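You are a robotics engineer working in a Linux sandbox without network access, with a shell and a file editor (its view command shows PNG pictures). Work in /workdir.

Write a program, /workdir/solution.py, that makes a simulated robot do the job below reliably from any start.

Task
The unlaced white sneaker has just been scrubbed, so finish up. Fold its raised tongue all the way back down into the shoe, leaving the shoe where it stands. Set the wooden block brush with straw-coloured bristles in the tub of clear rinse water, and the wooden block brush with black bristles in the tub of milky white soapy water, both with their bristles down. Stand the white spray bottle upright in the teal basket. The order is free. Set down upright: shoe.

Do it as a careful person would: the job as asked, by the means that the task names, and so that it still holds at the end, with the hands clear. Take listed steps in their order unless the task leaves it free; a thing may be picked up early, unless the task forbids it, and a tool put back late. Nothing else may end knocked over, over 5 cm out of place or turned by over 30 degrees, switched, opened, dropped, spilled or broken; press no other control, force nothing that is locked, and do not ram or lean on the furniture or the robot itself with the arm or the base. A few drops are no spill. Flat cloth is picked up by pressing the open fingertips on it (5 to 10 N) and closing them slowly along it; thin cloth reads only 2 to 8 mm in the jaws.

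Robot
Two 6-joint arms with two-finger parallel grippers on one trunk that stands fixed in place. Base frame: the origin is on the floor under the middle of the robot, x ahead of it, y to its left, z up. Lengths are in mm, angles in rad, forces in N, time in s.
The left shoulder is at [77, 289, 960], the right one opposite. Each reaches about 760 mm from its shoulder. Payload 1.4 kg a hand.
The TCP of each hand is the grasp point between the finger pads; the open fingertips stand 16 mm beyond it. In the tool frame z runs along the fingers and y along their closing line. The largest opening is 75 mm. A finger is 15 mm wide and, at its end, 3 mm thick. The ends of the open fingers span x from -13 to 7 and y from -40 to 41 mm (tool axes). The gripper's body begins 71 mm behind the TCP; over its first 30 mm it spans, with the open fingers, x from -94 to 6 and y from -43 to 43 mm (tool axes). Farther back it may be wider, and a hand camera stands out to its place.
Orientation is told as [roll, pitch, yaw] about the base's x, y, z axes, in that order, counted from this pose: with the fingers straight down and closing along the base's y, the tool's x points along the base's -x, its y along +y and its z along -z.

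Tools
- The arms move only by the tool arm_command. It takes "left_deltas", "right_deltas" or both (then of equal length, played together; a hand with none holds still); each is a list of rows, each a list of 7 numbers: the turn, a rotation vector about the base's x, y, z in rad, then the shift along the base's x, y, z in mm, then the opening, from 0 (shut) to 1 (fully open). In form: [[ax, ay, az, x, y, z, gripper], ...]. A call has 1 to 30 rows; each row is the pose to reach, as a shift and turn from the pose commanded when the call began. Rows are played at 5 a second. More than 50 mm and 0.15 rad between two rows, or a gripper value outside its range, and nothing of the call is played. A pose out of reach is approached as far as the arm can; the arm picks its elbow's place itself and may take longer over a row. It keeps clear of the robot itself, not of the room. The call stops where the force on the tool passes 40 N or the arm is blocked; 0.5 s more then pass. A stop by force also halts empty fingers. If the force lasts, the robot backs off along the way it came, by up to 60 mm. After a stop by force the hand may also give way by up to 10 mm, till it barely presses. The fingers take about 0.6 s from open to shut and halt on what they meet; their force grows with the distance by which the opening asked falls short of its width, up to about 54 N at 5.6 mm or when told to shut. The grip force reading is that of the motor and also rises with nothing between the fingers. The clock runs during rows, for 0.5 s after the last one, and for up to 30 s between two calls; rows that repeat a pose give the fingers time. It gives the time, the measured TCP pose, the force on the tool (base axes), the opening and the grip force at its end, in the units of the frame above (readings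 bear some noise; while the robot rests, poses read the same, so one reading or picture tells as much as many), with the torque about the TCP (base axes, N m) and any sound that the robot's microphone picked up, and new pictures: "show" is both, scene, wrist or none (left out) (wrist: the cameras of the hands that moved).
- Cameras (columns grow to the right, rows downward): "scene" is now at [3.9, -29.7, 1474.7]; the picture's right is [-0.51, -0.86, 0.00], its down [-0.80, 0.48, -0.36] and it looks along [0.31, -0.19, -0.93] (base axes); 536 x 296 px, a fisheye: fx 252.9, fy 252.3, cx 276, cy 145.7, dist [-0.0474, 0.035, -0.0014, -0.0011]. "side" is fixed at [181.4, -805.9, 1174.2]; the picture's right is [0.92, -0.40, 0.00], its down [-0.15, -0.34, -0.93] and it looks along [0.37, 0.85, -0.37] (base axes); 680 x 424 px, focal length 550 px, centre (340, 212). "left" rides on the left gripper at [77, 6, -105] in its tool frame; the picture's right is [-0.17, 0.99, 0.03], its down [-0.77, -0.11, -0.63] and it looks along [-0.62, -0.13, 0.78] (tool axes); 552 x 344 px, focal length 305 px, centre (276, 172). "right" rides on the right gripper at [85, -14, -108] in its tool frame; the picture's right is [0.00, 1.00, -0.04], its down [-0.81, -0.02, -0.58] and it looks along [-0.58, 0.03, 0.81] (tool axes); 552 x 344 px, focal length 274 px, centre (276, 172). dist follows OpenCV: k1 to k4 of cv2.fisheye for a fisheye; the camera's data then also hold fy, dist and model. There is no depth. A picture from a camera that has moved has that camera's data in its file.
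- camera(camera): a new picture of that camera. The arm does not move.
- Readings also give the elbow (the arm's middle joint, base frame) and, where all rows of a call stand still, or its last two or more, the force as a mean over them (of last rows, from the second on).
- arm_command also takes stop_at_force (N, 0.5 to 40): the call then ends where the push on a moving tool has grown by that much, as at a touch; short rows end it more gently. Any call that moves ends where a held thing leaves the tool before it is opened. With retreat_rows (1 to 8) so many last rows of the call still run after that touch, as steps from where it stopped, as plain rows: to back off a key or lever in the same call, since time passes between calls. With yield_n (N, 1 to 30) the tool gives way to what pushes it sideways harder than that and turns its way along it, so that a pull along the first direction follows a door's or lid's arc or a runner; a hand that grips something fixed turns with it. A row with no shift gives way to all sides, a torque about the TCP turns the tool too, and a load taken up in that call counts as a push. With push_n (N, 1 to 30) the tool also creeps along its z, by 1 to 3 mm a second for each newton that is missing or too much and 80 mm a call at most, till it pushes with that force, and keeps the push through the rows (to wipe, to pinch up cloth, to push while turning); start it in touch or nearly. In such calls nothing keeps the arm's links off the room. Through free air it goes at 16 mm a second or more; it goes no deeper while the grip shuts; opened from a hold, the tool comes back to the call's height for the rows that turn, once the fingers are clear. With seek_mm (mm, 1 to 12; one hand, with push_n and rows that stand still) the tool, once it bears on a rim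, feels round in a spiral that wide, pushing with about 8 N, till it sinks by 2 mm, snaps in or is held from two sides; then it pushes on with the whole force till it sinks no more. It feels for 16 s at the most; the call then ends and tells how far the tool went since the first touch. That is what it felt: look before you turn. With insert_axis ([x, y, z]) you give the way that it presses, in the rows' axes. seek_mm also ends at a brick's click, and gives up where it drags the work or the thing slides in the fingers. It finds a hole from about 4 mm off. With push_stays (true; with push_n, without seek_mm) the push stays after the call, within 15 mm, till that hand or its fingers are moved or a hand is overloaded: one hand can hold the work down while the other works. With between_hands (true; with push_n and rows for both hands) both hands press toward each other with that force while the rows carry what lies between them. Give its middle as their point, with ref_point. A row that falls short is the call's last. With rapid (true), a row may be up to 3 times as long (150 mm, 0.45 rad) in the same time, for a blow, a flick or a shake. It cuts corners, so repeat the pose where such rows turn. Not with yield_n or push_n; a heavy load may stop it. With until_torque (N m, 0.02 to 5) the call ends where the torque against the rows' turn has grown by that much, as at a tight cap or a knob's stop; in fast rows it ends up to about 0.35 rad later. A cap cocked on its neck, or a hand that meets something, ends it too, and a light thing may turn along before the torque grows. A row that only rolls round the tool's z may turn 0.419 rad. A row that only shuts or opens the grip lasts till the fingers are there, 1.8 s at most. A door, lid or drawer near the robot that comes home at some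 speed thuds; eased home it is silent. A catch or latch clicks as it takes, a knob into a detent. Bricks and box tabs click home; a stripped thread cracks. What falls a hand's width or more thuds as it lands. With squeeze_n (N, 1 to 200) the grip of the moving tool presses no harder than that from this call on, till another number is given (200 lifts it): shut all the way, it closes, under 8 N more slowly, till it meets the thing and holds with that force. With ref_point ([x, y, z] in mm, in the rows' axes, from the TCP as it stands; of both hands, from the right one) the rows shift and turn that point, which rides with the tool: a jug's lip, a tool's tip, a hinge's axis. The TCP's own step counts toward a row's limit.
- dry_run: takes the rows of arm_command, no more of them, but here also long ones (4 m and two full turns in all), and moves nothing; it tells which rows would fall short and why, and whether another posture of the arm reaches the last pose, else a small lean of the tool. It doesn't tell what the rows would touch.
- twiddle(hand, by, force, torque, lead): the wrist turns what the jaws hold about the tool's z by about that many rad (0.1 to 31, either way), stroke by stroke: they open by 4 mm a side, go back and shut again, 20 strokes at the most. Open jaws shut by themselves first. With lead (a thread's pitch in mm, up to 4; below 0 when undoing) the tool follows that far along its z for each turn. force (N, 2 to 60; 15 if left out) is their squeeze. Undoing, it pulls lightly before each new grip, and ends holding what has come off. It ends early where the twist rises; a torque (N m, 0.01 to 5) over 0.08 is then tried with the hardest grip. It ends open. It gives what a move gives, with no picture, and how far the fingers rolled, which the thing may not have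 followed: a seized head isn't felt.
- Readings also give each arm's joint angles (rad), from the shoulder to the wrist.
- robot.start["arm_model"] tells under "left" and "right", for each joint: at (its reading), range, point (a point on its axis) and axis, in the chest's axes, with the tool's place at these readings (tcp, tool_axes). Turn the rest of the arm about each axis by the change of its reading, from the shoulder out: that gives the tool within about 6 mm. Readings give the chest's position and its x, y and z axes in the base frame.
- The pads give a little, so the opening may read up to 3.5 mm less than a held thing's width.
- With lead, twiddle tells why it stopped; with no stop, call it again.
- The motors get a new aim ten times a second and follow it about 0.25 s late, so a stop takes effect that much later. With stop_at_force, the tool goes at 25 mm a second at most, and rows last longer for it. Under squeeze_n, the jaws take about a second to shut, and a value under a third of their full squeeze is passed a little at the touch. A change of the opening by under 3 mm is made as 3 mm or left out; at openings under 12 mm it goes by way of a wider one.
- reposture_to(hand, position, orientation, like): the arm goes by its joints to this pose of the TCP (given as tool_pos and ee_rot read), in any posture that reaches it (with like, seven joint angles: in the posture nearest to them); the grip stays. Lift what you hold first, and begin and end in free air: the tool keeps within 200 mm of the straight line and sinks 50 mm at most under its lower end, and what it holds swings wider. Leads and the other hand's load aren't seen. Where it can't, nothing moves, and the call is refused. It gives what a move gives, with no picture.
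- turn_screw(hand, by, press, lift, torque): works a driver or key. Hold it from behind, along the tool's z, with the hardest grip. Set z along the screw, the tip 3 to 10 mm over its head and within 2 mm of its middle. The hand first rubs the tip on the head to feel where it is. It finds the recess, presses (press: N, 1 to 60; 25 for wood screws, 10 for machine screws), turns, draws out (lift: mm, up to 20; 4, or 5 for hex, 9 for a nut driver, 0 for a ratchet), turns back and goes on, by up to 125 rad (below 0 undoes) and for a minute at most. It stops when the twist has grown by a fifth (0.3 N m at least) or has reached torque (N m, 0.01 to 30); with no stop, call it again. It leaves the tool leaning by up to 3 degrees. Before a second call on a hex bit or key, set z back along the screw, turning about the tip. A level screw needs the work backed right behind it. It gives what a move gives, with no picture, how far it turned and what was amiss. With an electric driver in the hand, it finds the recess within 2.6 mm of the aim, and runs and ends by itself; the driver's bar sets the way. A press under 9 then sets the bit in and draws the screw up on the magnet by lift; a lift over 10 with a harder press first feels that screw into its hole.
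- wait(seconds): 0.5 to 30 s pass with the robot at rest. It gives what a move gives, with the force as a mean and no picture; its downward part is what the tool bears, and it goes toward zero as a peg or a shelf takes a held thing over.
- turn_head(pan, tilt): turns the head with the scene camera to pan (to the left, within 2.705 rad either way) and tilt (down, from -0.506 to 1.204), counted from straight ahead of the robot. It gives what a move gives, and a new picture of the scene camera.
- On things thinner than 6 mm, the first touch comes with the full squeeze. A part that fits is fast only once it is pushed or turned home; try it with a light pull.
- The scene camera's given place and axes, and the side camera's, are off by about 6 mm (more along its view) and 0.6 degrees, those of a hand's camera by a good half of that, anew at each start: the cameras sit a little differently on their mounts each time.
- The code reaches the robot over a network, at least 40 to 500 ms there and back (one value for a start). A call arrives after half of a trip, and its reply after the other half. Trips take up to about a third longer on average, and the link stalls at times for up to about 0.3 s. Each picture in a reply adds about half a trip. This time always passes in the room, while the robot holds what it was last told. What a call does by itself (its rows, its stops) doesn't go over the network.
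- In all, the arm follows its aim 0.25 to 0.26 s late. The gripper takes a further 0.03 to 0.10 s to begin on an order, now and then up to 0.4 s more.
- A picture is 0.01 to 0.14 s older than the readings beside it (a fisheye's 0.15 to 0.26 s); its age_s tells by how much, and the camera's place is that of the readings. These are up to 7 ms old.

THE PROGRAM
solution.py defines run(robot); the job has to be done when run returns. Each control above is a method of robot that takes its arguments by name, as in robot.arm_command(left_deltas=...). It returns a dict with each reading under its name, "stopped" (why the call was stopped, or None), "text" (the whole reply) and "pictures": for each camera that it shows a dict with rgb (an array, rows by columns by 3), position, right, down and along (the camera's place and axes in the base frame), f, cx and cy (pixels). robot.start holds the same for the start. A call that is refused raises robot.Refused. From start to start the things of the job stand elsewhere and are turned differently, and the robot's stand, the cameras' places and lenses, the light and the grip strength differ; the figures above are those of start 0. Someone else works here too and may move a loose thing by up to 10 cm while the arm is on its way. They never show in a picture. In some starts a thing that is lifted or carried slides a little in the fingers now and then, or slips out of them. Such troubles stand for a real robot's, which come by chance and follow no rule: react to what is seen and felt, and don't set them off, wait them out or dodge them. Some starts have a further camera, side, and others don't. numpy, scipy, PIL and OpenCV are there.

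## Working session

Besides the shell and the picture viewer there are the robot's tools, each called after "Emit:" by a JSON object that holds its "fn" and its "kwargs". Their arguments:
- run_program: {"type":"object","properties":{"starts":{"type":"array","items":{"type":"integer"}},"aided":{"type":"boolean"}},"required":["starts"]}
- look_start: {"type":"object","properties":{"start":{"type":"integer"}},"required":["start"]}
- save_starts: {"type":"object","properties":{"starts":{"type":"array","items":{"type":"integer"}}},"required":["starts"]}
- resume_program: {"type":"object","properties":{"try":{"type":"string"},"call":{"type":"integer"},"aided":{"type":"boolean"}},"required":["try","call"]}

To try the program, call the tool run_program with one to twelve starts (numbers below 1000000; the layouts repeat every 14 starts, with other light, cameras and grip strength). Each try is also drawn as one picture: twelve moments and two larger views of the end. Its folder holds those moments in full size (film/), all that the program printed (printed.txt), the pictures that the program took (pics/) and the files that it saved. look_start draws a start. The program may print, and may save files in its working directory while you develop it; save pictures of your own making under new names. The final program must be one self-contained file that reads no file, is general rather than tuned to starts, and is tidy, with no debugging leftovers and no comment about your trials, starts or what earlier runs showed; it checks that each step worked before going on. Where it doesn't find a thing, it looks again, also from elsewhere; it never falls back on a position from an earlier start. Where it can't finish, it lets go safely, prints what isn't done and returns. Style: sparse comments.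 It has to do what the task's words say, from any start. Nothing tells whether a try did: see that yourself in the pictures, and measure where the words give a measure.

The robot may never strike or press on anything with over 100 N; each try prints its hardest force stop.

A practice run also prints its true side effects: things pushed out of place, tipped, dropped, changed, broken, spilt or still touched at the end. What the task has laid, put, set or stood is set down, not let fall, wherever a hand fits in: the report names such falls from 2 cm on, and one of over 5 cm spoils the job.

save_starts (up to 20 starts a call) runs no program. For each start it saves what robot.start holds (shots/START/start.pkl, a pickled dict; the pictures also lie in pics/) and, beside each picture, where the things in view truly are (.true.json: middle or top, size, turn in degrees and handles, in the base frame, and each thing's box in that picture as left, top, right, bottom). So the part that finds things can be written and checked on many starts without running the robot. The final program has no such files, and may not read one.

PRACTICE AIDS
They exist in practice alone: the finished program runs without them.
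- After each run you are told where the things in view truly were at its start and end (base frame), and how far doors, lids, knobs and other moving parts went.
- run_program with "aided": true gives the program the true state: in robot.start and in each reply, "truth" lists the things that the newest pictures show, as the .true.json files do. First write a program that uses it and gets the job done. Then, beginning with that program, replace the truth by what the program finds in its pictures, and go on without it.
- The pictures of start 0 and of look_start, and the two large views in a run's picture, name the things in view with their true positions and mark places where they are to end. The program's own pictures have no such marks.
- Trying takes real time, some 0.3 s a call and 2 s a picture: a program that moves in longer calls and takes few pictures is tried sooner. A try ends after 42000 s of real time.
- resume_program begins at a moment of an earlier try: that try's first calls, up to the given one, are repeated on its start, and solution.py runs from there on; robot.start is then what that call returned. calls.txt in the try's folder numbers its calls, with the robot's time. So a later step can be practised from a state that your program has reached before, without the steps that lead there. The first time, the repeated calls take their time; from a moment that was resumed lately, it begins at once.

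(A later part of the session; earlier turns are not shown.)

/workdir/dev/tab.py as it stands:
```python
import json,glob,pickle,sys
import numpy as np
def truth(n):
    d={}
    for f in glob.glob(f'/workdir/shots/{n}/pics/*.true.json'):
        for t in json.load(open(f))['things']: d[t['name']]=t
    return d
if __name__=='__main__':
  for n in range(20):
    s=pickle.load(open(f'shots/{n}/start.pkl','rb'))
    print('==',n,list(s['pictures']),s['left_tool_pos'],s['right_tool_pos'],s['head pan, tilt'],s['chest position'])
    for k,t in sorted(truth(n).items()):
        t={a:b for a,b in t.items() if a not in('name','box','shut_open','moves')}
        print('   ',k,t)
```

View /workdir/dev/m.png

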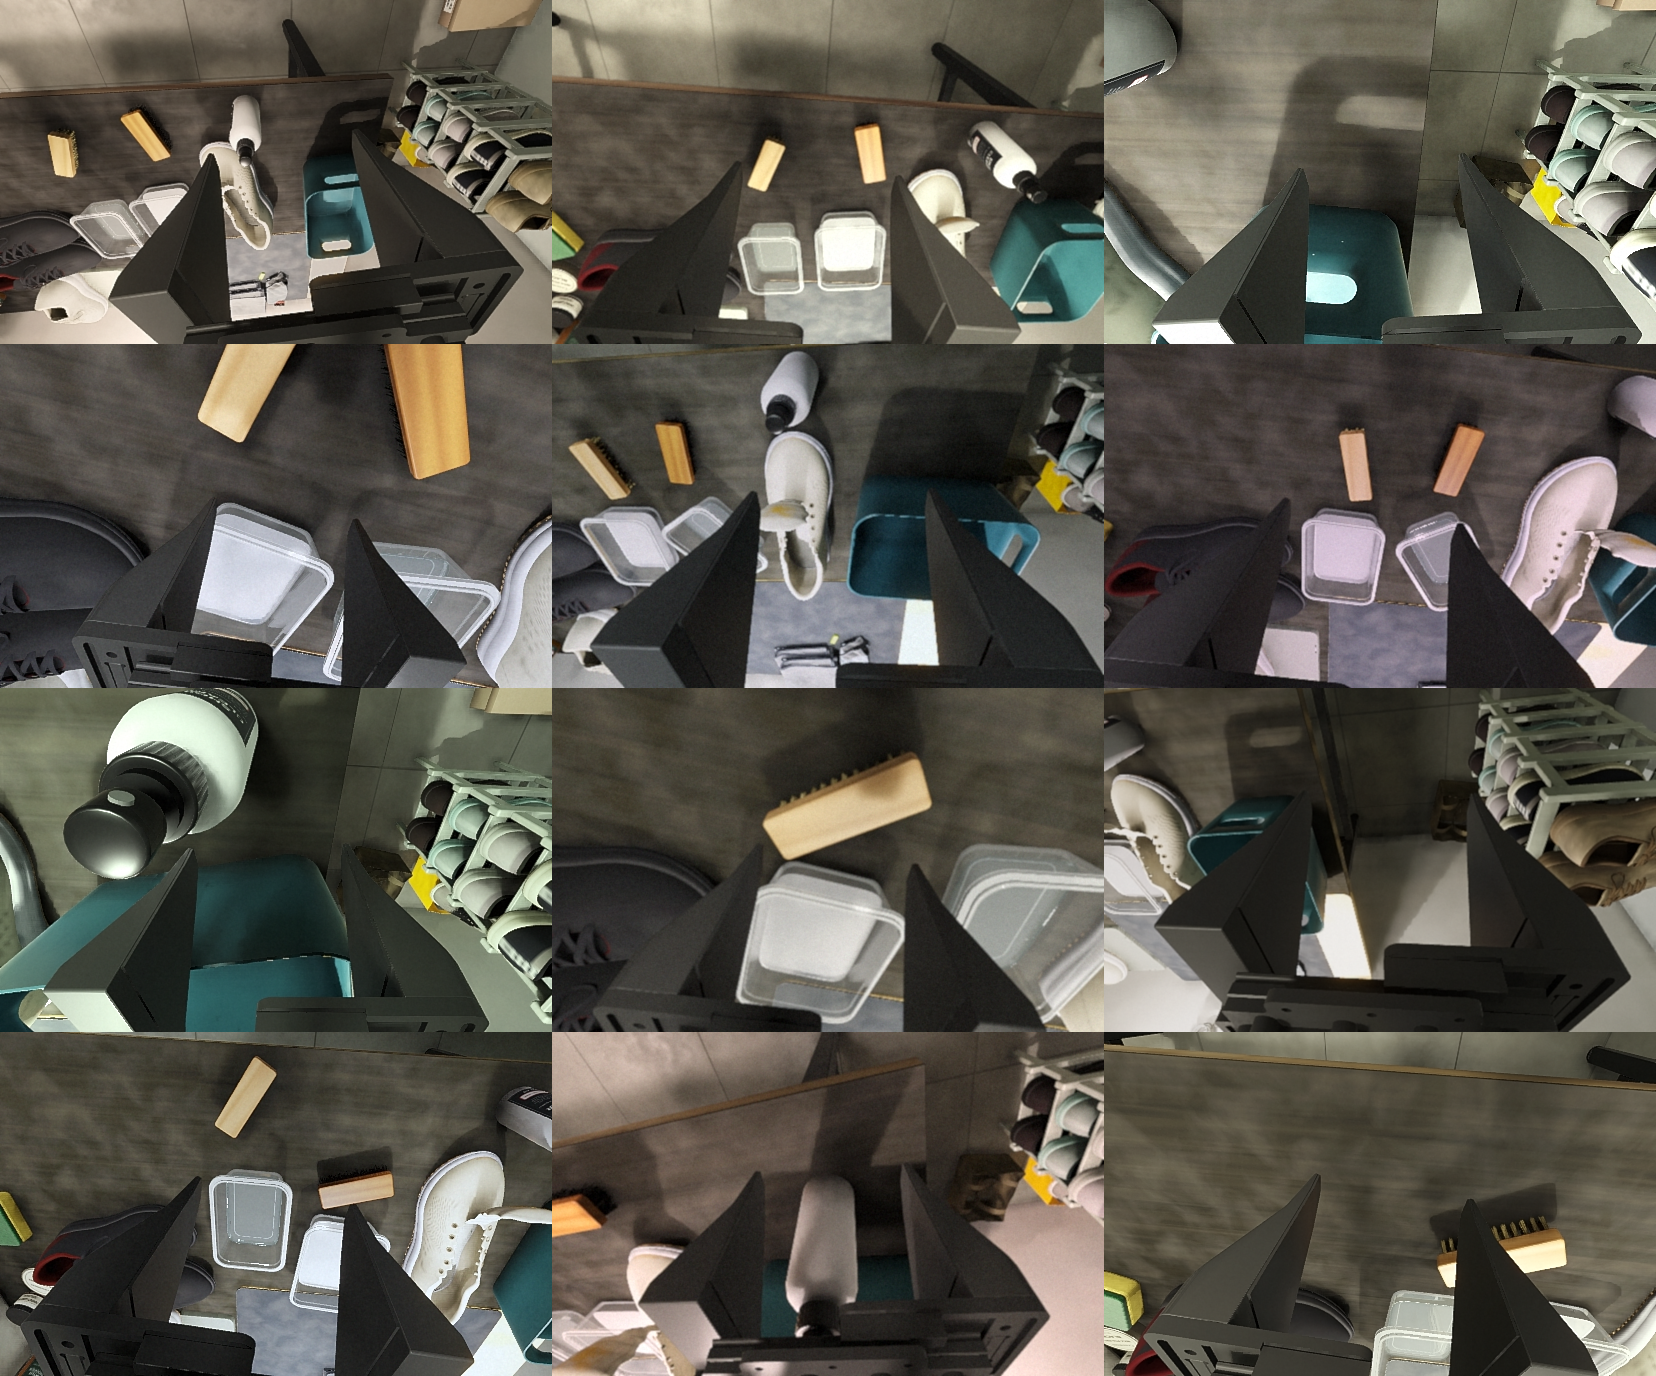

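```bash
cd /workdir; cat > dev/base0.py <<'E'
import numpy as np, pickle, os, sys, time
import cv2
from scipy.spatial.transform import Rotation as Rot
np.set_printoptions(precision=1,suppress=True,linewidth=200)
DOWN=np.diag([-1.,1,-1])
def rot(v): return Rot.from_rotvec(v).as_matrix()
def rotvec(R): return Rot.from_matrix(R).as_rotvec()
def aim(yaw,tilt,roll=0):
    return rot([0,0,yaw])@rot([roll,0,0])@rot([0,-tilt,0])@DOWN
rad=np.radians
def pose(r,h):
    return np.array(r[h+'_tool_pos'],float),Rot.from_euler('xyz',r[h+'_ee_rot']).as_matrix()@DOWN
class Kin:
    def __init__(s,start,h):
        m=start['arm_model'][h]; k=[0,1,3,4,5,6]
        C=np.array(start['chest axes']).T; c=np.array(start['chest position'])
        s.at=np.array(m['at'])[k]; s.range=np.array(m['range'])[k]
        s.point=np.array(m['point'])[k]@C.T+c; s.axis=np.array(m['axis'])[k]@C.T
        s.axis/=np.linalg.norm(s.axis,axis=1)[:,None]
        s.tcp=C@m['tcp']+c; s.R=Rot.from_matrix(C@np.array(m['tool_axes']).T).as_matrix()
    def fk(s,q):
        R=np.eye(3);t=np.zeros(3);P=[];A=[]
        for p,a,d in zip(s.point,s.axis,q-s.at):
            P.append(R@p+t);A.append(R@a)
            Q=cv2.Rodrigues(a*d)[0]
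            t=R@(p-Q@p)+t;R=R@Q
        return R@s.tcp+t,R@s.R,np.array(P),np.array(A)
    def ik(s,p,R,q=None):
        q=s.at.copy() if q is None else q.copy()
        for i in range(60):
            t,T,P,A=s.fk(q)
            e=np.r_[p-t,200*rotvec(R@T.T)]
            if np.linalg.norm(e)<.05: break
            J=np.vstack([np.cross(A,t-P).T,200*A.T])
            d=np.linalg.solve(J.T@J+10*np.eye(6),J.T@e)
            q=q+d*min(1,.4/abs(d).max())
            q=np.clip(q,s.range[:,0],s.range[:,1]); q[2]=max(q[2],.3)
        return q,np.linalg.norm(e)
def joints(r,h): return np.array(r[h+'_joint angles'])[[0,1,3,4,5,6]]
class Bot:
    def __init__(s,robot):
        s.robot=robot;s.r=robot.start;s.grip={'left':1.,'right':1.};s.log=[('start',robot.start)]
    def pose(s,h): return pose(s.r,h)
    def rows(s,h,way,step,turn):
        p0,R0=s.pose(h);p,R=p0,R0;rows=[]
        for q,Q in way:
            q=np.array(q,float);Q=R if Q is None else Q
            w=rotvec(Q@R.T);n=int(max(1,np.ceil(np.linalg.norm(q-p)/step),np.ceil(np.linalg.norm(w)/turn)))
            for i in range(1,n+1):
                rows.append([*rotvec(rot(w*i/n)@R@R0.T),*(p+(q-p)*i/n-p0),s.grip[h]])
            p,R=q,Q
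        return rows
    def move(s,step=35,turn=.12,left=None,right=None,tag='move',**kw):
        rows={h:s.rows(h,w,step,turn) for h,w in(('left',left),('right',right)) if w}
        n=max(map(len,rows.values()))
        rows={h:np.array(r+[r[-1]]*(n-len(r))) for h,r in rows.items()}
        for i in range(0,n,30):
            a={}
            for h,r in rows.items():
                c=r[i:i+30].copy()
                if i:
                    c[:,3:6]-=r[i-1,3:6]; c[:,:3]=[rotvec(rot(x)@rot(r[i-1,:3]).T) for x in c[:,:3]]
                a[h+'_deltas']=c.tolist()
            s.r=s.robot.arm_command(**a,**kw); s.log.append((tag,s.r))
            if s.r['stopped']: print('STOP',s.r['stopped']);break
        for h,w in(('left',left),('right',right)):
            if w:
                p,R=s.pose(h)
                print(tag,h,p,'err',p-w[-1][0],np.degrees(rotvec(R@w[-1][1].T)) if w[-1][1] is not None else '','F',s.r[h+'_ft_force'],'w',s.r[h+'_gripper_width'],'t',s.r['clock'])
        return s.r
    def jaws(s,h,g,n=2,**kw):
        s.grip[h]=g
        s.r=s.robot.arm_command(**{h+'_deltas':[[0,0,0,0,0,0,g]]*n},**kw); s.log.append(('jaws',s.r))
        print('jaws',h,s.r[h+'_gripper_width'],s.r[h+'_grip_force'],s.r[h+'_ft_force'],s.r['stopped'])
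    def shot(s,c,tag='shot'):
        r=s.robot.camera(camera=c); s.log.append((tag,{**s.r,**r})); return r['pictures'][c]
    def head(s,pan,tilt):
        s.r=s.robot.turn_head(pan=pan,tilt=tilt); s.log.append(('head',s.r)); return s.r['pictures']['scene']
    def save(s): pickle.dump(s.log,open('log.pkl','wb'))
E
cat > dev/e1.py <<'E'
def run(robot):
    print(os.getcwd(), os.path.exists('/workdir/dev/base0.py'))
    b=Bot(robot)
    (pl,Rl),(pr,Rr)=b.pose('left'),b.pose('right')
    b.move(left=[([*pl[:2],1020],Rl)],right=[([*pr[:2],1020],Rr)],step=20)
    b.move(left=[([200,520,1020],aim(rad(55),0))],right=[([200,-520,1020],aim(rad(-55),0))])
    b.head(0,.95)
    print(b.r['text']); print(b.r.get('truth'))
    for h,sg in(('right',-1),('left',1)):
        k=Kin(robot.start,h)
        for p,yaw,tilt in [([330,300,1010],0,-10),([400,200,1000],-15,-5),([420,80,1000],-30,0),([420,80,1000],10,0),([420,200,1000],-60,0),([520,200,1000],-10,15),([600,200,990],-10,30),([420,200,1000],40,0),([330,300,1010],0,-10)]:
            p=np.array(p)*[1,sg,1];R=aim(rad(yaw*sg),rad(tilt))
            q,e=k.ik(p,R); print('ik',np.round(q,2).tolist(),round(e,1))
            b.move(**{h:[(p,R)]})
            b.shot(h)
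        print(b.log[-1][1]['text']); print(b.log[-1][1].get('truth'))
        b.move(**{h:[([200,520*sg,1020],aim(rad(55*sg),0))]})
    b.save()
E
cat dev/base0.py dev/e1.py > solution.py
```

```text
(no output)
```

Emit:
{"fn": "run_program", "kwargs": {"starts": [0,9], "aided": true}}

```text
start 0: the program ran to its end; ended at 40 s after 41 calls; force stops 0; side effects: none; picture: runs/003_start0/film.png
truly, at the start (base frame, mm): sneaker tongue middle [507.0, -7.0, 830.0], turned to 96.9 degrees (shut 0.0, open 115.0); pale shoe brush middle [418.0, -286.0, 721.0], turned -123.0 degrees; rinse box top [632.0, -304.0, 708.0], turned -111.0 degrees; black bristle brush middle [407.0, -46.0, 720.0], turned -56.0 degrees; suds box top [662.0, -164.0, 708.0], turned -81.0 degrees; shoe cleaner bottle middle [507.0, 78.0, 772.0], turned 17.0 degrees; shoe cleaner spray button middle [507.0, 78.0, 860.0], slid to -0.0 (shut 0.0, open 5.0); shoe cleaner spray top middle [507.0, 78.0, 837.0], turned 17.0 degrees; unlaced white sneaker middle [591.0, -17.0, 756.0], turned 173.0 degrees; teal basket middle [661.0, 161.0, 763.0], turned -78.0 degrees; soapy water box middle [662.0, -164.0, 731.0], turned -81.0 degrees
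truly, at the end (base frame, mm): sneaker tongue middle [507.0, -7.0, 830.0], turned to 96.9 degrees (shut 0.0, open 115.0); pale shoe brush middle [418.0, -286.0, 721.0], turned -123.0 degrees; rinse box top [632.0, -304.0, 708.0], turned -111.0 degrees; black bristle brush middle [407.0, -46.0, 720.0], turned -56.0 degrees; suds box top [662.0, -164.0, 708.0], turned -81.0 degrees; shoe cleaner bottle middle [507.0, 78.0, 772.0], turned 17.0 degrees
truly, parts that move: sneaker tongue turns from 0 (shut) to 115 (open) degrees: 96.9 at the start, 96.9 to 96.9 on the way, 96.9 at the end; shoe cleaner spray button slides from 0 (shut) to 5 (open) mm: -0 at the start, -0 to -0 on the way, -0 at the end
 w 74.9 t 28.7
ik [0.48, 0.95, 0.32, 1.54, 1.57, 0.66] 109.0
move left [ 374.5  200.1 1000.2] err [-45.5 120.1   0.2] [  0.2   2.3 -13.9] F [-4.9, 2.6, -2.4] w 74.9 t 29.8
ik [0.35, 0.56, 1.02, 1.54, 1.57, -0.7] 6.6
move left [388.3 199.8 998.6] err [-31.7  -0.2  -1.4] [ 0.7  1.2 38.3] F [-5.4, 0.8, -2.6] w 74.9 t 31.3
ik [0.21, 0.96, 0.3, 1.54, 1.58, 0.04] 26.7
move left [ 518.7  194.7 1000.4] err [-1.3 -5.3  0.4] [-0.  -0.7 -1.1] F [1.1, -0.5, 1.1] w 74.9 t 32.8
ik [0.18, 1.05, 0.3, 1.35, 1.58, 0.01] 31.6
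move left [552.  198.2 997.5] err [-48.   -1.8   7.5] [ 1.6  8.4 -0.4] F [-3.2, -0.7, 0.2] w 74.9 t 33.9
ik [0.18, 0.53, 1.07, 1.54, 1.57, 0.88] 1.2
move left [425.7 203.3 991.7] err [ 5.7  3.3 -8.3] [ 0.3  0.6 -0.3] F [9.9, -2.9, 2.5] w 74.9 t 36.2
ik [-0.0, 0.33, 1.37, 1.54, 1.57, -0.0] 27.6
move left [408.2 219.8 993.8] err [ 78.2 -80.2 -16.2] [ 3.4 -7.7 33.5] F [6.7, -1.0, 2.8] w 74.9 t 37.4
taken
[{'name': 'sneaker tongue', 'centre': [507.0, -7.0, 830.0], 'handles': [[481.0, -4.0, 859.0]], 'moves': 'turns', 'axis': [-0.12, -0.99, 0.0], 'pivot': [541.0, -11.0, 773.0], 'now': 96.9, 'shut_open': [0.0, 115.0]}, {'name': 'pale shoe brush', 'centre': [418.0, -286.0, 721.0], 'size': [92.0, 30.0, 32.0], 'yaw': -123.0, 'tilt': 0, 'foot_top_z': [705.0, 737.0]}, {'name': 'rinse box', 'top': [632.0, -304.0, 708.0], 'size': [58.0, 90.0], 'yaw': -111.0}, {'name': 'black bristle brush', 'centre': [407.0, -46.0, 720.0], 'size': [89.0, 32.0, 31.0], 'yaw': -56.0, 'tilt': 0, 'foot_top_z': [705.0, 735.0]}, {'name': 'suds box', 'top': [662.0, -164.0, 708.0], 'size': [65.0, 93.0], 'yaw': -81.0}, {'name': 'shoe cleaner bottle', 'centre': [507.0, 78.0, 772.0], 'size': [48.0, 48.0, 134.0], 'yaw': 17.0, 'tilt': 0, 'foot_top_z': [705.0, 839.0]}, {'name': 'shoe cleaner spray button', 'centre': [507.0, 78.0, 860.0], 'handles': [[507.0, 78.0, 866.0]], 'moves': 'slides', 'axis': [0.0, 0.0, -1.0], 'now': -0.0, 'shut_open': [0.0, 5.0]}, {'name': 'shoe cleaner spray top', 'centre': [507.0, 78.0, 837.0], 'size': [26.0, 26.0, 21.0], 'yaw': 17.0, 'tilt': 0, 'foot_top_z': [827.0, 848.0]}, {'name': 'teal basket', 'centre': [661.0, 161.0, 763.0], 'size': [223.0, 153.0, 116.0], 'yaw': -78.0, 'tilt': 0, 'foot_top_z': [705.0, 821.0]}, {'name': 'unlaced white sneaker', 'centre': [591.0, -17.0, 756.0], 'size':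 [262.0, 101.0, 102.0], 'yaw': 173.0, 'tilt': 0, 'foot_top_z': [705.0, 807.0]}]
move left [ 194.9  517.9 1022.5] err [-5.1 -2.1  2.5] [ 0.1 -0.6  0.1] F [-2.0, -4.2, -4.0] w 74.9 t 40.2

start 9: the program ran to its end; ended at 44 s after 41 calls; force stops 0; side effects: none; picture: runs/003_start9/film.png
truly, at the start (base frame, mm): sneaker tongue middle [454.0, 55.0, 902.0], turned to 94.9 degrees (shut 0.0, open 115.0); pale shoe brush middle [383.0, -231.0, 784.0], turned 3.0 degrees; rinse box top [623.0, -254.0, 769.0], turned -78.0 degrees; black bristle brush middle [402.0, -46.0, 783.0], turned 8.0 degrees; suds box top [622.0, -98.0, 769.0], turned 82.0 degrees; shoe cleaner bottle middle [387.0, 297.0, 838.0], turned -105.0 degrees; basket top [586.0, 272.0, 769.0], turned 16.0 degrees; shoe cleaner spray top middle [387.0, 297.0, 909.0], turned -105.0 degrees; shoe cleaner spray button middle [387.0, 297.0, 933.0], slid to -0.0 (shut 0.0, open 6.0); teal basket middle [586.0, 272.0, 830.0], turned 16.0 degrees; rinse water box middle [623.0, -254.0, 799.0], turned -78.0 degrees; black trainer middle [627.0, -486.0, 820.0], turned 88.0 degrees; unlaced white sneaker middle [544.0, 53.0, 820.0], turned 178.0 degrees; soapy water box middle [622.0, -98.0, 797.0], turned 82.0 degrees; black trainer middle [745.0, -470.0, 820.0], turned 91.0 degrees
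truly, at the end (base frame, mm): sneaker tongue middle [454.0, 55.0, 902.0], turned to 94.9 degrees (shut 0.0, open 115.0); pale shoe brush middle [383.0, -231.0, 784.0], turned 3.0 degrees; rinse box top [623.0, -254.0, 769.0], turned -78.0 degrees; black bristle brush middle [402.0, -46.0, 783.0], turned 8.0 degrees; suds box top [622.0, -98.0, 769.0], turned 82.0 degrees; shoe cleaner bottle middle [387.0, 297.0, 838.0], turned -105.0 degrees; basket top [586.0, 272.0, 769.0], turned 16.0 degrees; shoe cleaner spray button middle [387.0, 297.0, 933.0], slid to -0.0 (shut 0.0, open 6.0); shoe cleaner spray top middle [387.0, 297.0, 909.0], turned -105.0 degrees
truly, parts that move: sneaker tongue turns from 0 (shut) to 115 (open) degrees: 94.9 at the start, 94.9 to 94.9 on the way, 94.9 at the end; shoe cleaner spray button slides from 0 (shut) to 6 (open) mm: -0 at the start, -0 to -0 on the way, -0 at the end
[393.7 182.1 995.7] err [-26.3 -17.9  -4.3] [ 0.2  0.9 35.1] F [-0.9, 1.3, -0.5] w 75.0 t 33.6
ik [0.21, 0.97, 0.3, 1.54, 1.58, 0.04] 25.8
move left [519.1 198.9 997.6] err [-0.9 -1.1 -2.4] [-0.  -0.  -0.7] F [-1.4, 0.3, 0.6] w 75.0 t 35.4
ik [0.18, 1.06, 0.3, 1.36, 1.58, 0.01] 37.9
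move left [596.  197.9 985.9] err [-4.  -2.1 -4.1] [0.1 0.9 0.4] F [-3.9, -0.2, -0.6] w 75.0 t 37.0
ik [0.18, 0.53, 1.07, 1.54, 1.57, 0.88] 1.7
move left [437.  200.  998.3] err [17.   0.  -1.7] [ 1.3 -2.6 -3.5] F [9.4, -2.1, 3.8] w 75.0 t 39.8
ik [0.0, 0.33, 1.36, 1.54, 1.57, 0.0] 28.1
move left [ 408.6  225.8 1000.9] err [ 78.6 -74.2  -9.1] [ 2.7 -9.6 28.4] F [5.8, -1.1, 1.9] w 75.0 t 41.2
taken
[{'name': 'sneaker tongue', 'centre': [454.0, 55.0, 902.0], 'handles': [[426.0, 56.0, 935.0]], 'moves': 'turns', 'axis': [-0.03, -1.0, 0.0], 'pivot': [488.0, 54.0, 839.0], 'now': 94.9, 'shut_open': [0.0, 115.0]}, {'name': 'pale shoe brush', 'centre': [383.0, -231.0, 784.0], 'size': [112.0, 36.0, 39.0], 'yaw': 3.0, 'tilt': 0, 'foot_top_z': [765.0, 804.0]}, {'name': 'rinse box', 'top': [623.0, -254.0, 769.0], 'size': [70.0, 109.0], 'yaw': -78.0}, {'name': 'black bristle brush', 'centre': [402.0, -46.0, 783.0], 'size': [108.0, 39.0, 37.0], 'yaw': 8.0, 'tilt': 0, 'foot_top_z': [765.0, 802.0]}, {'name': 'suds box', 'top': [622.0, -98.0, 769.0], 'size': [79.0, 113.0], 'yaw': 82.0}, {'name': 'shoe cleaner bottle', 'centre': [387.0, 297.0, 838.0], 'size': [52.0, 52.0, 146.0], 'yaw': -105.0, 'tilt': 0, 'foot_top_z': [765.0, 910.0]}, {'name': 'basket', 'top': [586.0, 272.0, 769.0], 'size': [200.0, 115.0], 'yaw': 16.0}, {'name': 'shoe cleaner spray button', 'centre': [387.0, 297.0, 933.0], 'handles': [[387.0, 297.0, 940.0]], 'moves': 'slides', 'axis': [0.0, 0.0, -1.0], 'now': -0.0, 'shut_open': [0.0, 6.0]}, {'name': 'shoe cleaner spray top', 'centre': [387.0, 297.0, 909.0], 'size': [29.0, 29.0, 23.0], 'yaw': -105.0, 'tilt': 0, 'foot_top_z': [897.0, 920.0]}, {'name': 'teal basket', 'centre': [586.0, 272.0, 830.0], 'size': [244.0, 158.0, 131.0], 'yaw': 16.0, 'tilt': 0, 'foot_top_z': [765.0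, 896.0]}, {'name': 'unlaced white sneaker', 'centre': [544.0, 53.0, 820.0], 'size': [285.0, 110.0, 111.0], 'yaw': 178.0, 'tilt': 0, 'foot_top_z': [765.0, 875.0]}, {'name': 'soapy water box', 'centre': [622.0, -98.0, 797.0], 'size': [129.0, 186.0, 64.0], 'yaw': 82.0, 'tilt': 0, 'foot_top_z': [765.0, 829.0]}]
move left [ 195.1  519.7 1024.1] err [-4.9 -0.3  4.1] [-0.1 -0.1 -0.2] F [-1.3, -2.7, -2.7] w 75.0 t 44.4
```

```bash
cd /workdir; ls runs/003_start0 ; grep -v '^\[{' runs/003_start0/printed.txt | cut -c1-200 | head -70; head -5 runs/003_start0/calls.txt | cut -c1-200; python3 -c "
import pickle
L=pickle.load(open('runs/003_start0/log.pkl','rb'))
for t,r in L[4:14]:
    print(t,[l[:400] for l in r['text'].split('\n') if not l.startswith(('left_','right_','chest','head','clock'))], r['right_joint angles'])
"
```

```text
calls.txt
film
film.png
log.pkl
pics
printed.txt
solution.py
/workdir/runs/003_start0 True
move left [ 311.4  115.8 1020.4] err [-0.1  0.5  0.4] [-0.2 -0.3  0.1] F [-5.0, 3.7, -4.4] w 74.9 t 1.0
move right [ 295.1 -149.  1020.4] err [-0.9 -0.5  0.4] [ 0.1 -0.2  0.1] F [-3.2, -1.9, -2.1] w 74.9 t 1.0
move left [ 199.2  517.  1020.9] err [-0.8 -3.   0.9] [0.2 0.2 0.1] F [-1.1, -2.5, -1.3] w 74.9 t 3.9
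move right [ 199.8 -518.3 1019.3] err [-0.2  1.7 -0.7] [ 0.   0.2 -0.1] F [-0.9, 2.5, -3.0] w 74.9 t 3.9
clock: 5.4
left_tool_pos: [199.2, 517.2, 1020.9]
left_ee_rot: [0.005, -0.002, 0.962]
left_ft_force: [-1.7, -2.9, -2.2]
left_torque: [0.04, 0.0, 0.02]
left_gripper_width: 74.9
left_grip_force: 0.0
left_joint angles: [-0.993, 0.122, 0.0, 1.532, 1.485, 1.576, -0.031]
left_elbow: [89.0, 344.1, 1222.0]
right_tool_pos: [199.8, -518.4, 1019.3]
right_ee_rot: [-0.003, 0.003, -0.962]
right_ft_force: [-1.2, 3.8, -2.2]
right_torque: [-0.06, 0.08, -0.06]
right_gripper_width: 74.9
right_grip_force: 0.0
right_joint angles: [-0.993, 0.131, 0.0, 1.529, 1.484, 1.574, -0.031]
right_elbow: [90.1, -345.9, 1221.9]
chest position: [0.0, -0.1, 960.1]
chest axes: [[1.0, 0.0, 0.0], [0.0, 1.0, 0.0], [0.0, 0.0, 1.0]]
head pan, tilt: [0.0, 0.951]
ik [0.0, 0.33, 1.37, 1.54, 1.57, 0.0] 27.7
move right [ 278.2 -389.8 1013.4] err [-51.8 -89.8   3.4] [ -1.9  -4.5 -22. ] F [-2.1, 0.5, 0.5] w 74.9 t 7.2
ik [0.28, 0.63, 0.92, 1.54, 1.57, 0.02] 44.6
move right [ 339.7 -292.  1003.9] err [-60.3 -92.    3.9] [ -0.7   0.4 -17.7] F [-7.0, -0.6, -3.2] w 74.9 t 8.7
ik [0.55, 0.85, 0.55, 1.54, 1.57, 0.02] 134.3
move right [ 366.4 -221.5 1000.8] err [ -53.6 -141.5    0.8] [ -1.1   3.2 -21.9] F [-6.7, -2.9, -2.6] w 74.9 t 10.1
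ik [0.49, 0.89, 0.46, 1.54, 1.57, 0.66] 112.8
move right [ 375.1 -195.4  999.1] err [ -44.9 -115.4   -0.9] [ 0.   2.5 14.5] F [-5.8, -2.0, -2.7] w 74.9 t 11.3
ik [0.35, 0.56, 1.02, 1.54, 1.57, -0.7] 6.7
move right [ 419.  -197.3  997. ] err [-1.   2.7 -3. ] [ 0.5 -0.3 -0.6] F [2.7, -0.4, 0.9] w 74.9 t 13.8
ik [0.21, 0.96, 0.3, 1.54, 1.58, 0.04] 26.3
move right [ 486.8 -196.6 1000.8] err [-33.2   3.4   0.8] [-2.6  4.  16.5] F [-12.6, -2.6, -5.6] w 74.9 t 15.7
ik [0.18, 1.06, 0.3, 1.35, 1.58, 0.01] 33.5
move right [ 599.6 -200.2  988.3] err [-0.4 -0.2 -1.7] [ 0.2  0.1 -0.4] F [-3.7, -0.6, -0.2] w 74.9 t 17.3
ik [0.18, 0.53, 1.07, 1.54, 1.57, 0.88] 1.3
move right [ 424.4 -198.   994.3] err [ 4.4  2.  -5.7] [-0.7 -0.2  0.2] F [8.5, 1.5, 2.9] w 74.9 t 20.0
ik [0.0, 0.33, 1.37, 1.54, 1.57, 0.0] 27.7
move right [ 408.  -215.2  996.6] err [ 78.   84.8 -13.4] [ -3.2  -8.5 -33.7] F [2.3, 1.0, 1.0] w 74.9 t 21.2
taken
move right [ 196.8 -518.2 1021. ] err [-3.2  1.8  1. ] [ 0.2  0.  -0.2] F [-2.4, 5.6, -4.2] w 74.9 t 24.1
ik [-0.0, 0.33, 1.37, 1.54, 1.57, -0.0] 27.6
move left [ 282.   381.2 1009.9] err [-48.   81.2  -0.1] [ 1.3 -3.5 20.2] F [-4.9, -1.1, -2.5] w 74.9 t 25.9
ik [0.28, 0.63, 0.92, 1.54, 1.57, 0.02] 44.4
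move left [ 341.8  288.9 1004.1] err [-58.2  88.9   4.1] [ 0.6  0.3 16.7] F [-7.6, -0.3, -4.2] w 74.9 t 27.4
ik [0.55, 1.0, 0.3, 1.54, 1.57, 0.02] 38.5
move left [ 363.6  229.  1002.4] err [-56.4 149.    2.4] [ 1.3  3.2 22.5] F [-8.2, 3.1, -3.8] w 74.9 t 28.7
ik [0.48, 0.95, 0.32, 1.54, 1.57, 0.66] 109.0
move left [ 374.5  200.1 1000.2] err [-45.5 120.1   0.2] [  0.2   2.3 -13.9] F [-4.9, 2.6, -2.4] w 74.9 t 29.8
ik [0.35, 0.56, 1.02, 1.54, 1.57, -0.7] 6.6
move left [388.3 199.8 998.6] err [-31.7  -0.2  -1.4] [ 0.7  1.2 38.3] F [-5.4, 0.8, -2.6] w 74.9 t 31.3
ik [0.21, 0.96, 0.3, 1.54, 1.58, 0.04] 26.7
move left [ 518.7  194.7 1000.4] err [-1.3 -5.3  0.4] [-0.  -0.7 -1.1] F [1.1, -0.5, 1.1] w 74.9 t 32.8
ik [0.18, 1.05, 0.3, 1.35, 1.58, 0.01] 31.6
move left [552.  198.2 997.5] err [-48.   -1.8   7.5] [ 1.6  8.4 -0.4] F [-3.2, -0.7, 0.2] w 74.9 t 33.9
ik [0.18, 0.53, 1.07, 1.54, 1.57, 0.88] 1.2
move left [425.7 203.3 991.7] err [ 5.7  3.3 -8.3] [ 0.3  0.6 -0.3] F [9.9, -2.9, 2.5] w 74.9 t 36.2
ik [-0.0, 0.33, 1.37, 1.54, 1.57, -0.0] 27.6
move left [408.2 219.8 993.8] err [ 78.2 -80.2 -16.2] [ 3.4 -7.7 33.5] F [6.7, -1.0, 2.8] w 74.9 t 37.4
taken
move left [ 194.9  517.9 1022.5] err [-5.1 -2.1  2.5] [ 0.1 -0.6  0.1] F [-2.0, -4.2, -4.0] w 74.9 t 40.2
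1 1.0 s arm_command
2 3.9 s arm_command
3 5.4 s turn_head
4 7.2 s arm_command
5 7.3 s camera
move ['right hand out of reach, approached as far as the arm can: row 6 (row 6: joint 4 at its end (1 is at the shoulder); short by 19.0 mm and 0.07 rad)', "right joints allow a turn about the tool's z of: [1.571, -1.571]"] [-0.38, 0.117, 0.0, 1.59, 1.527, 1.588, 0.007]
shot ['taken'] [-0.38, 0.117, 0.0, 1.59, 1.527, 1.588, 0.007]
move ['right hand out of reach, approached as far as the arm can: row 4 (row 4: joint 4 at its end (1 is at the shoulder); short by 11.0 mm and 0.035 rad)', "right joints allow a turn about the tool's z of: [2.094, -2.269]"] [0.021, 0.291, 0.0, 1.417, 1.531, 1.576, 0.07]
shot ['taken'] [0.021, 0.291, 0.0, 1.417, 1.531, 1.576, 0.07]
move ['right hand out of reach, approached as far as the arm can: row 3 (row 3: joint 4 at its end (1 is at the shoulder); short by 22.0 mm and 0.052 rad)', "right joints allow a turn about the tool's z of: [1.92, -2.269]"] [0.234, 0.405, 0.0, 1.264, 1.531, 1.566, 0.094]
shot ['taken'] [0.234, 0.405, 0.0, 1.264, 1.531, 1.566, 0.094]
move ['right hand out of reach, approached as far as the arm can: row 2 (row 2: joint 4 at its end (1 is at the shoulder); short by 30.0 mm and 0.07 rad)', "right joints allow a turn about the tool's z of: [1.92, -2.269]"] [0.288, 0.456, 0.0, 1.197, 1.532, 1.564, 0.211]
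shot ['taken'] [0.288, 0.456, 0.0, 1.197, 1.532, 1.564, 0.211]
move ["right joints allow a turn about the tool's z of: [0.0, -1.396]"] [0.351, 0.55, 0.0, 1.051, 1.532, 1.566, -0.686]
shot ['taken'] [0.351, 0.55, 0.0, 1.051, 1.532, 1.566, -0.686]
```

```bash
cd /workdir; cat > dev/mont.py <<'E'
import cv2,numpy as np,sys,glob
def mont(files,out,cols=3,scale=1.):
    ims=[cv2.imread(f) if isinstance(f,str) else f for f in files]
    h=max(i.shape[0] for i in ims);w=max(i.shape[1] for i in ims)
    o=np.zeros((h*((len(ims)+cols-1)//cols),w*cols,3),np.uint8)
    for k,i in enumerate(ims):
        i=i.copy()
        if isinstance(files[k],str): cv2.putText(i,files[k].split('/')[-1][:-4],(4,14),0,.45,(0,255,255),1)
        o[k//cols*h:k//cols*h+i.shape[0],k%cols*w:k%cols*w+i.shape[1]]=i
    if scale!=1:o=cv2.resize(o,None,fx=scale,fy=scale,interpolation=cv2.INTER_AREA if scale<1 else cv2.INTER_CUBIC)
    cv2.imwrite(out,o)
if __name__=='__main__':
    mont(sys.argv[3:],'/workdir/dev/m.png',int(sys.argv[1]),float(sys.argv[2]))
E
ls runs/003_start0/pics | head -8; python3 dev/mont.py 3 1 $(ls runs/003_start0/pics/*.png | sed -n '5,13p')
```

```text
000_left.json
000_left.png
000_right.json
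000_right.png
000_scene.json
000_scene.png
000_side.json
000_side.png
```

View /workdir/dev/m.png

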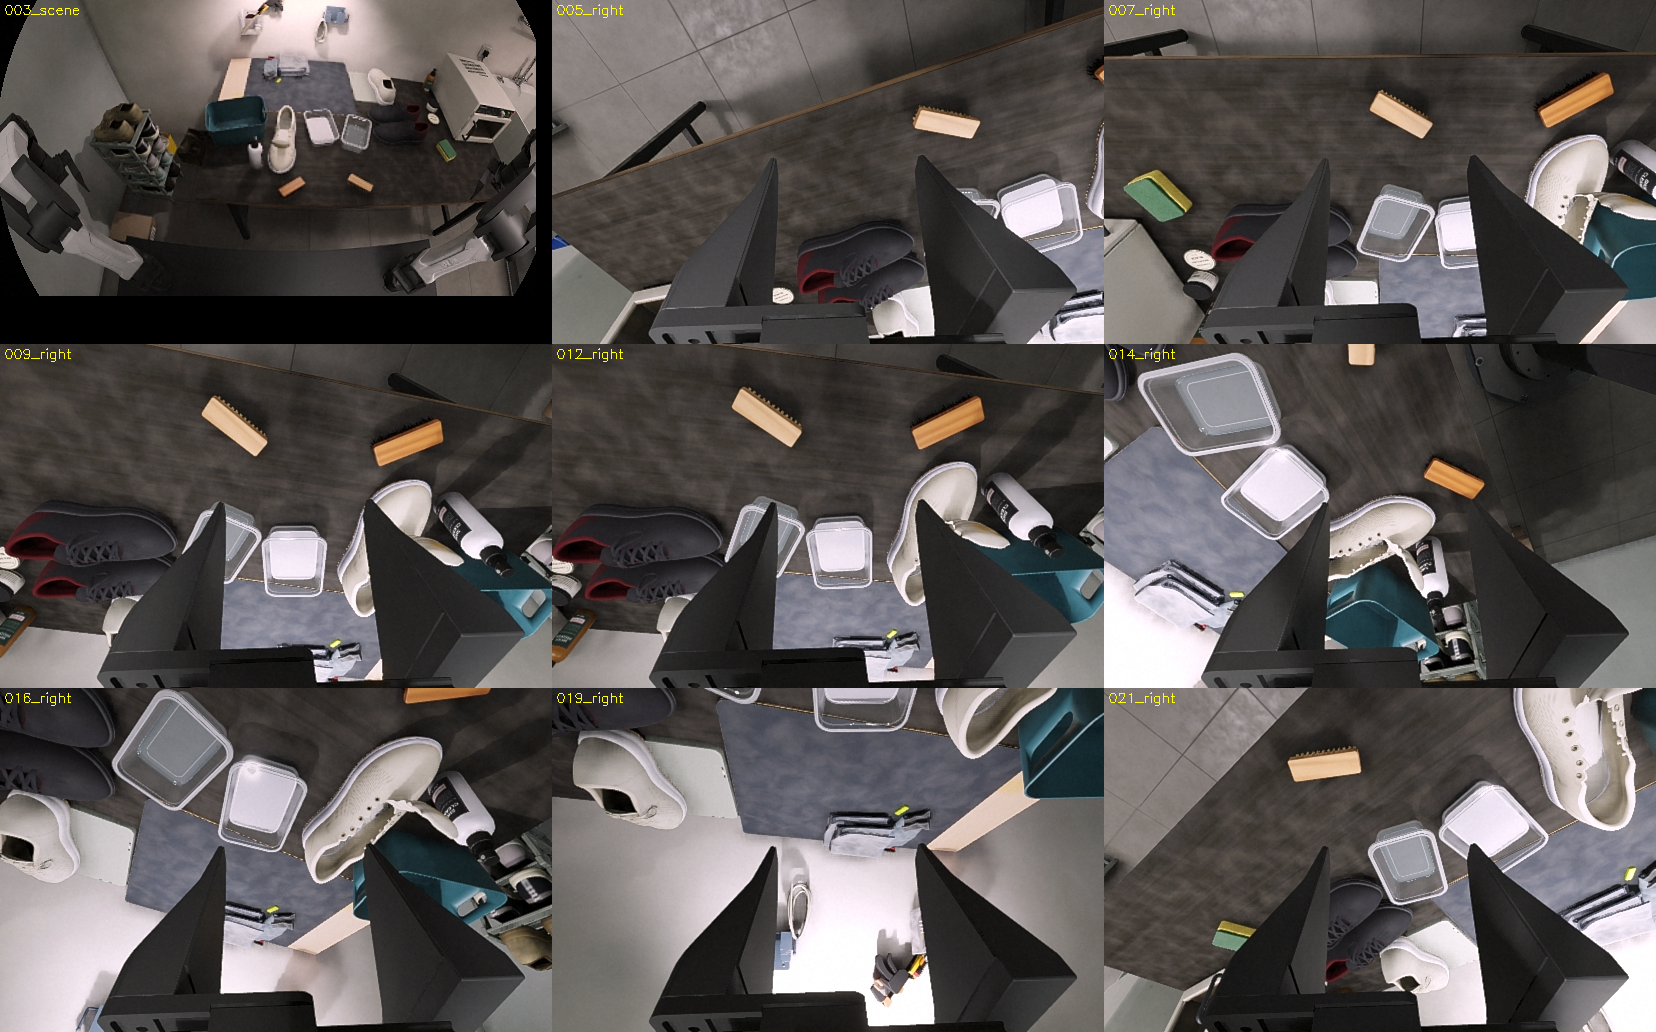

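```bash
cd /workdir/dev; cat > viz.py <<'E'
import numpy as np,cv2,pickle
from tab import truth
def alltruth(n):
    d={}
    for k in range(n%14,40,14): d.update(truth(k))
    return d
def proj(c,P):
    P=np.atleast_2d(P)
    X=(P-c['position'])@np.array([c['right'],c['down'],c['along']]).T
    if 'dist' in c:
        r=np.hypot(X[:,0],X[:,1]);th=np.arctan2(r,X[:,2]);k=c['dist']
        d=th*(1+k[0]*th**2+k[1]*th**4+k[2]*th**6+k[3]*th**8)/np.maximum(r,1e-9)
        return np.c_[c['cx']+c['f']*X[:,0]*d,c['cy']+c['fy']*X[:,1]*d]
    z=np.maximum(X[:,2],1)
    return np.c_[c['cx']+c['f']*X[:,0]/z,c['cy']+c['f']*X[:,1]/z]
def rect(c,sz,yaw,z):
    a=np.radians(yaw);u=np.array([np.cos(a),np.sin(a),0]);v=np.array([-u[1],u[0],0])
    return np.array([np.r_[c[:2],z]+u*i*sz[0]/2+v*j*sz[1]/2 for i,j in[(1,1),(1,-1),(-1,-1),(-1,1)]])
def poly(im,uv,S,col,closed=True):
    if np.abs(uv).max()>5000: return
    cv2.polylines(im,[np.round(((uv+.5)*S-.5)*16).astype(np.int32)],closed,col,1,cv2.LINE_AA,4)
def overlay(c,T,S=1):
    im=cv2.resize(c['rgb'][...,::-1].copy(),None,fx=S,fy=S,interpolation=cv2.INTER_CUBIC)
    for k,t in T.items():
        if 'foot_top_z' in t and 'trainer' not in k:
            poly(im,proj(c,rect(t['centre'],t['size'],t['yaw'],t['foot_top_z'][1])),S,(0,255,0))
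        if 'pivot' in t: poly(im,proj(c,[t['pivot'],t['handles'][0]]),S,(0,0,255))
    return im
E
python3 -c "
from viz import *
from mont import mont
ims=[]
for n in [0,9]:
    L=pickle.load(open(f'../runs/003_start{n}/log.pkl','rb'));T=alltruth(n)
    P=[list(r['pictures'].values())[0] for t,r in L if t in('shot','head')]
    ims+=[overlay(P[i],T) for i in [0,2,6,8,11,14]]
mont(ims,'m.png',3)
"
```

```text
(no output)
```

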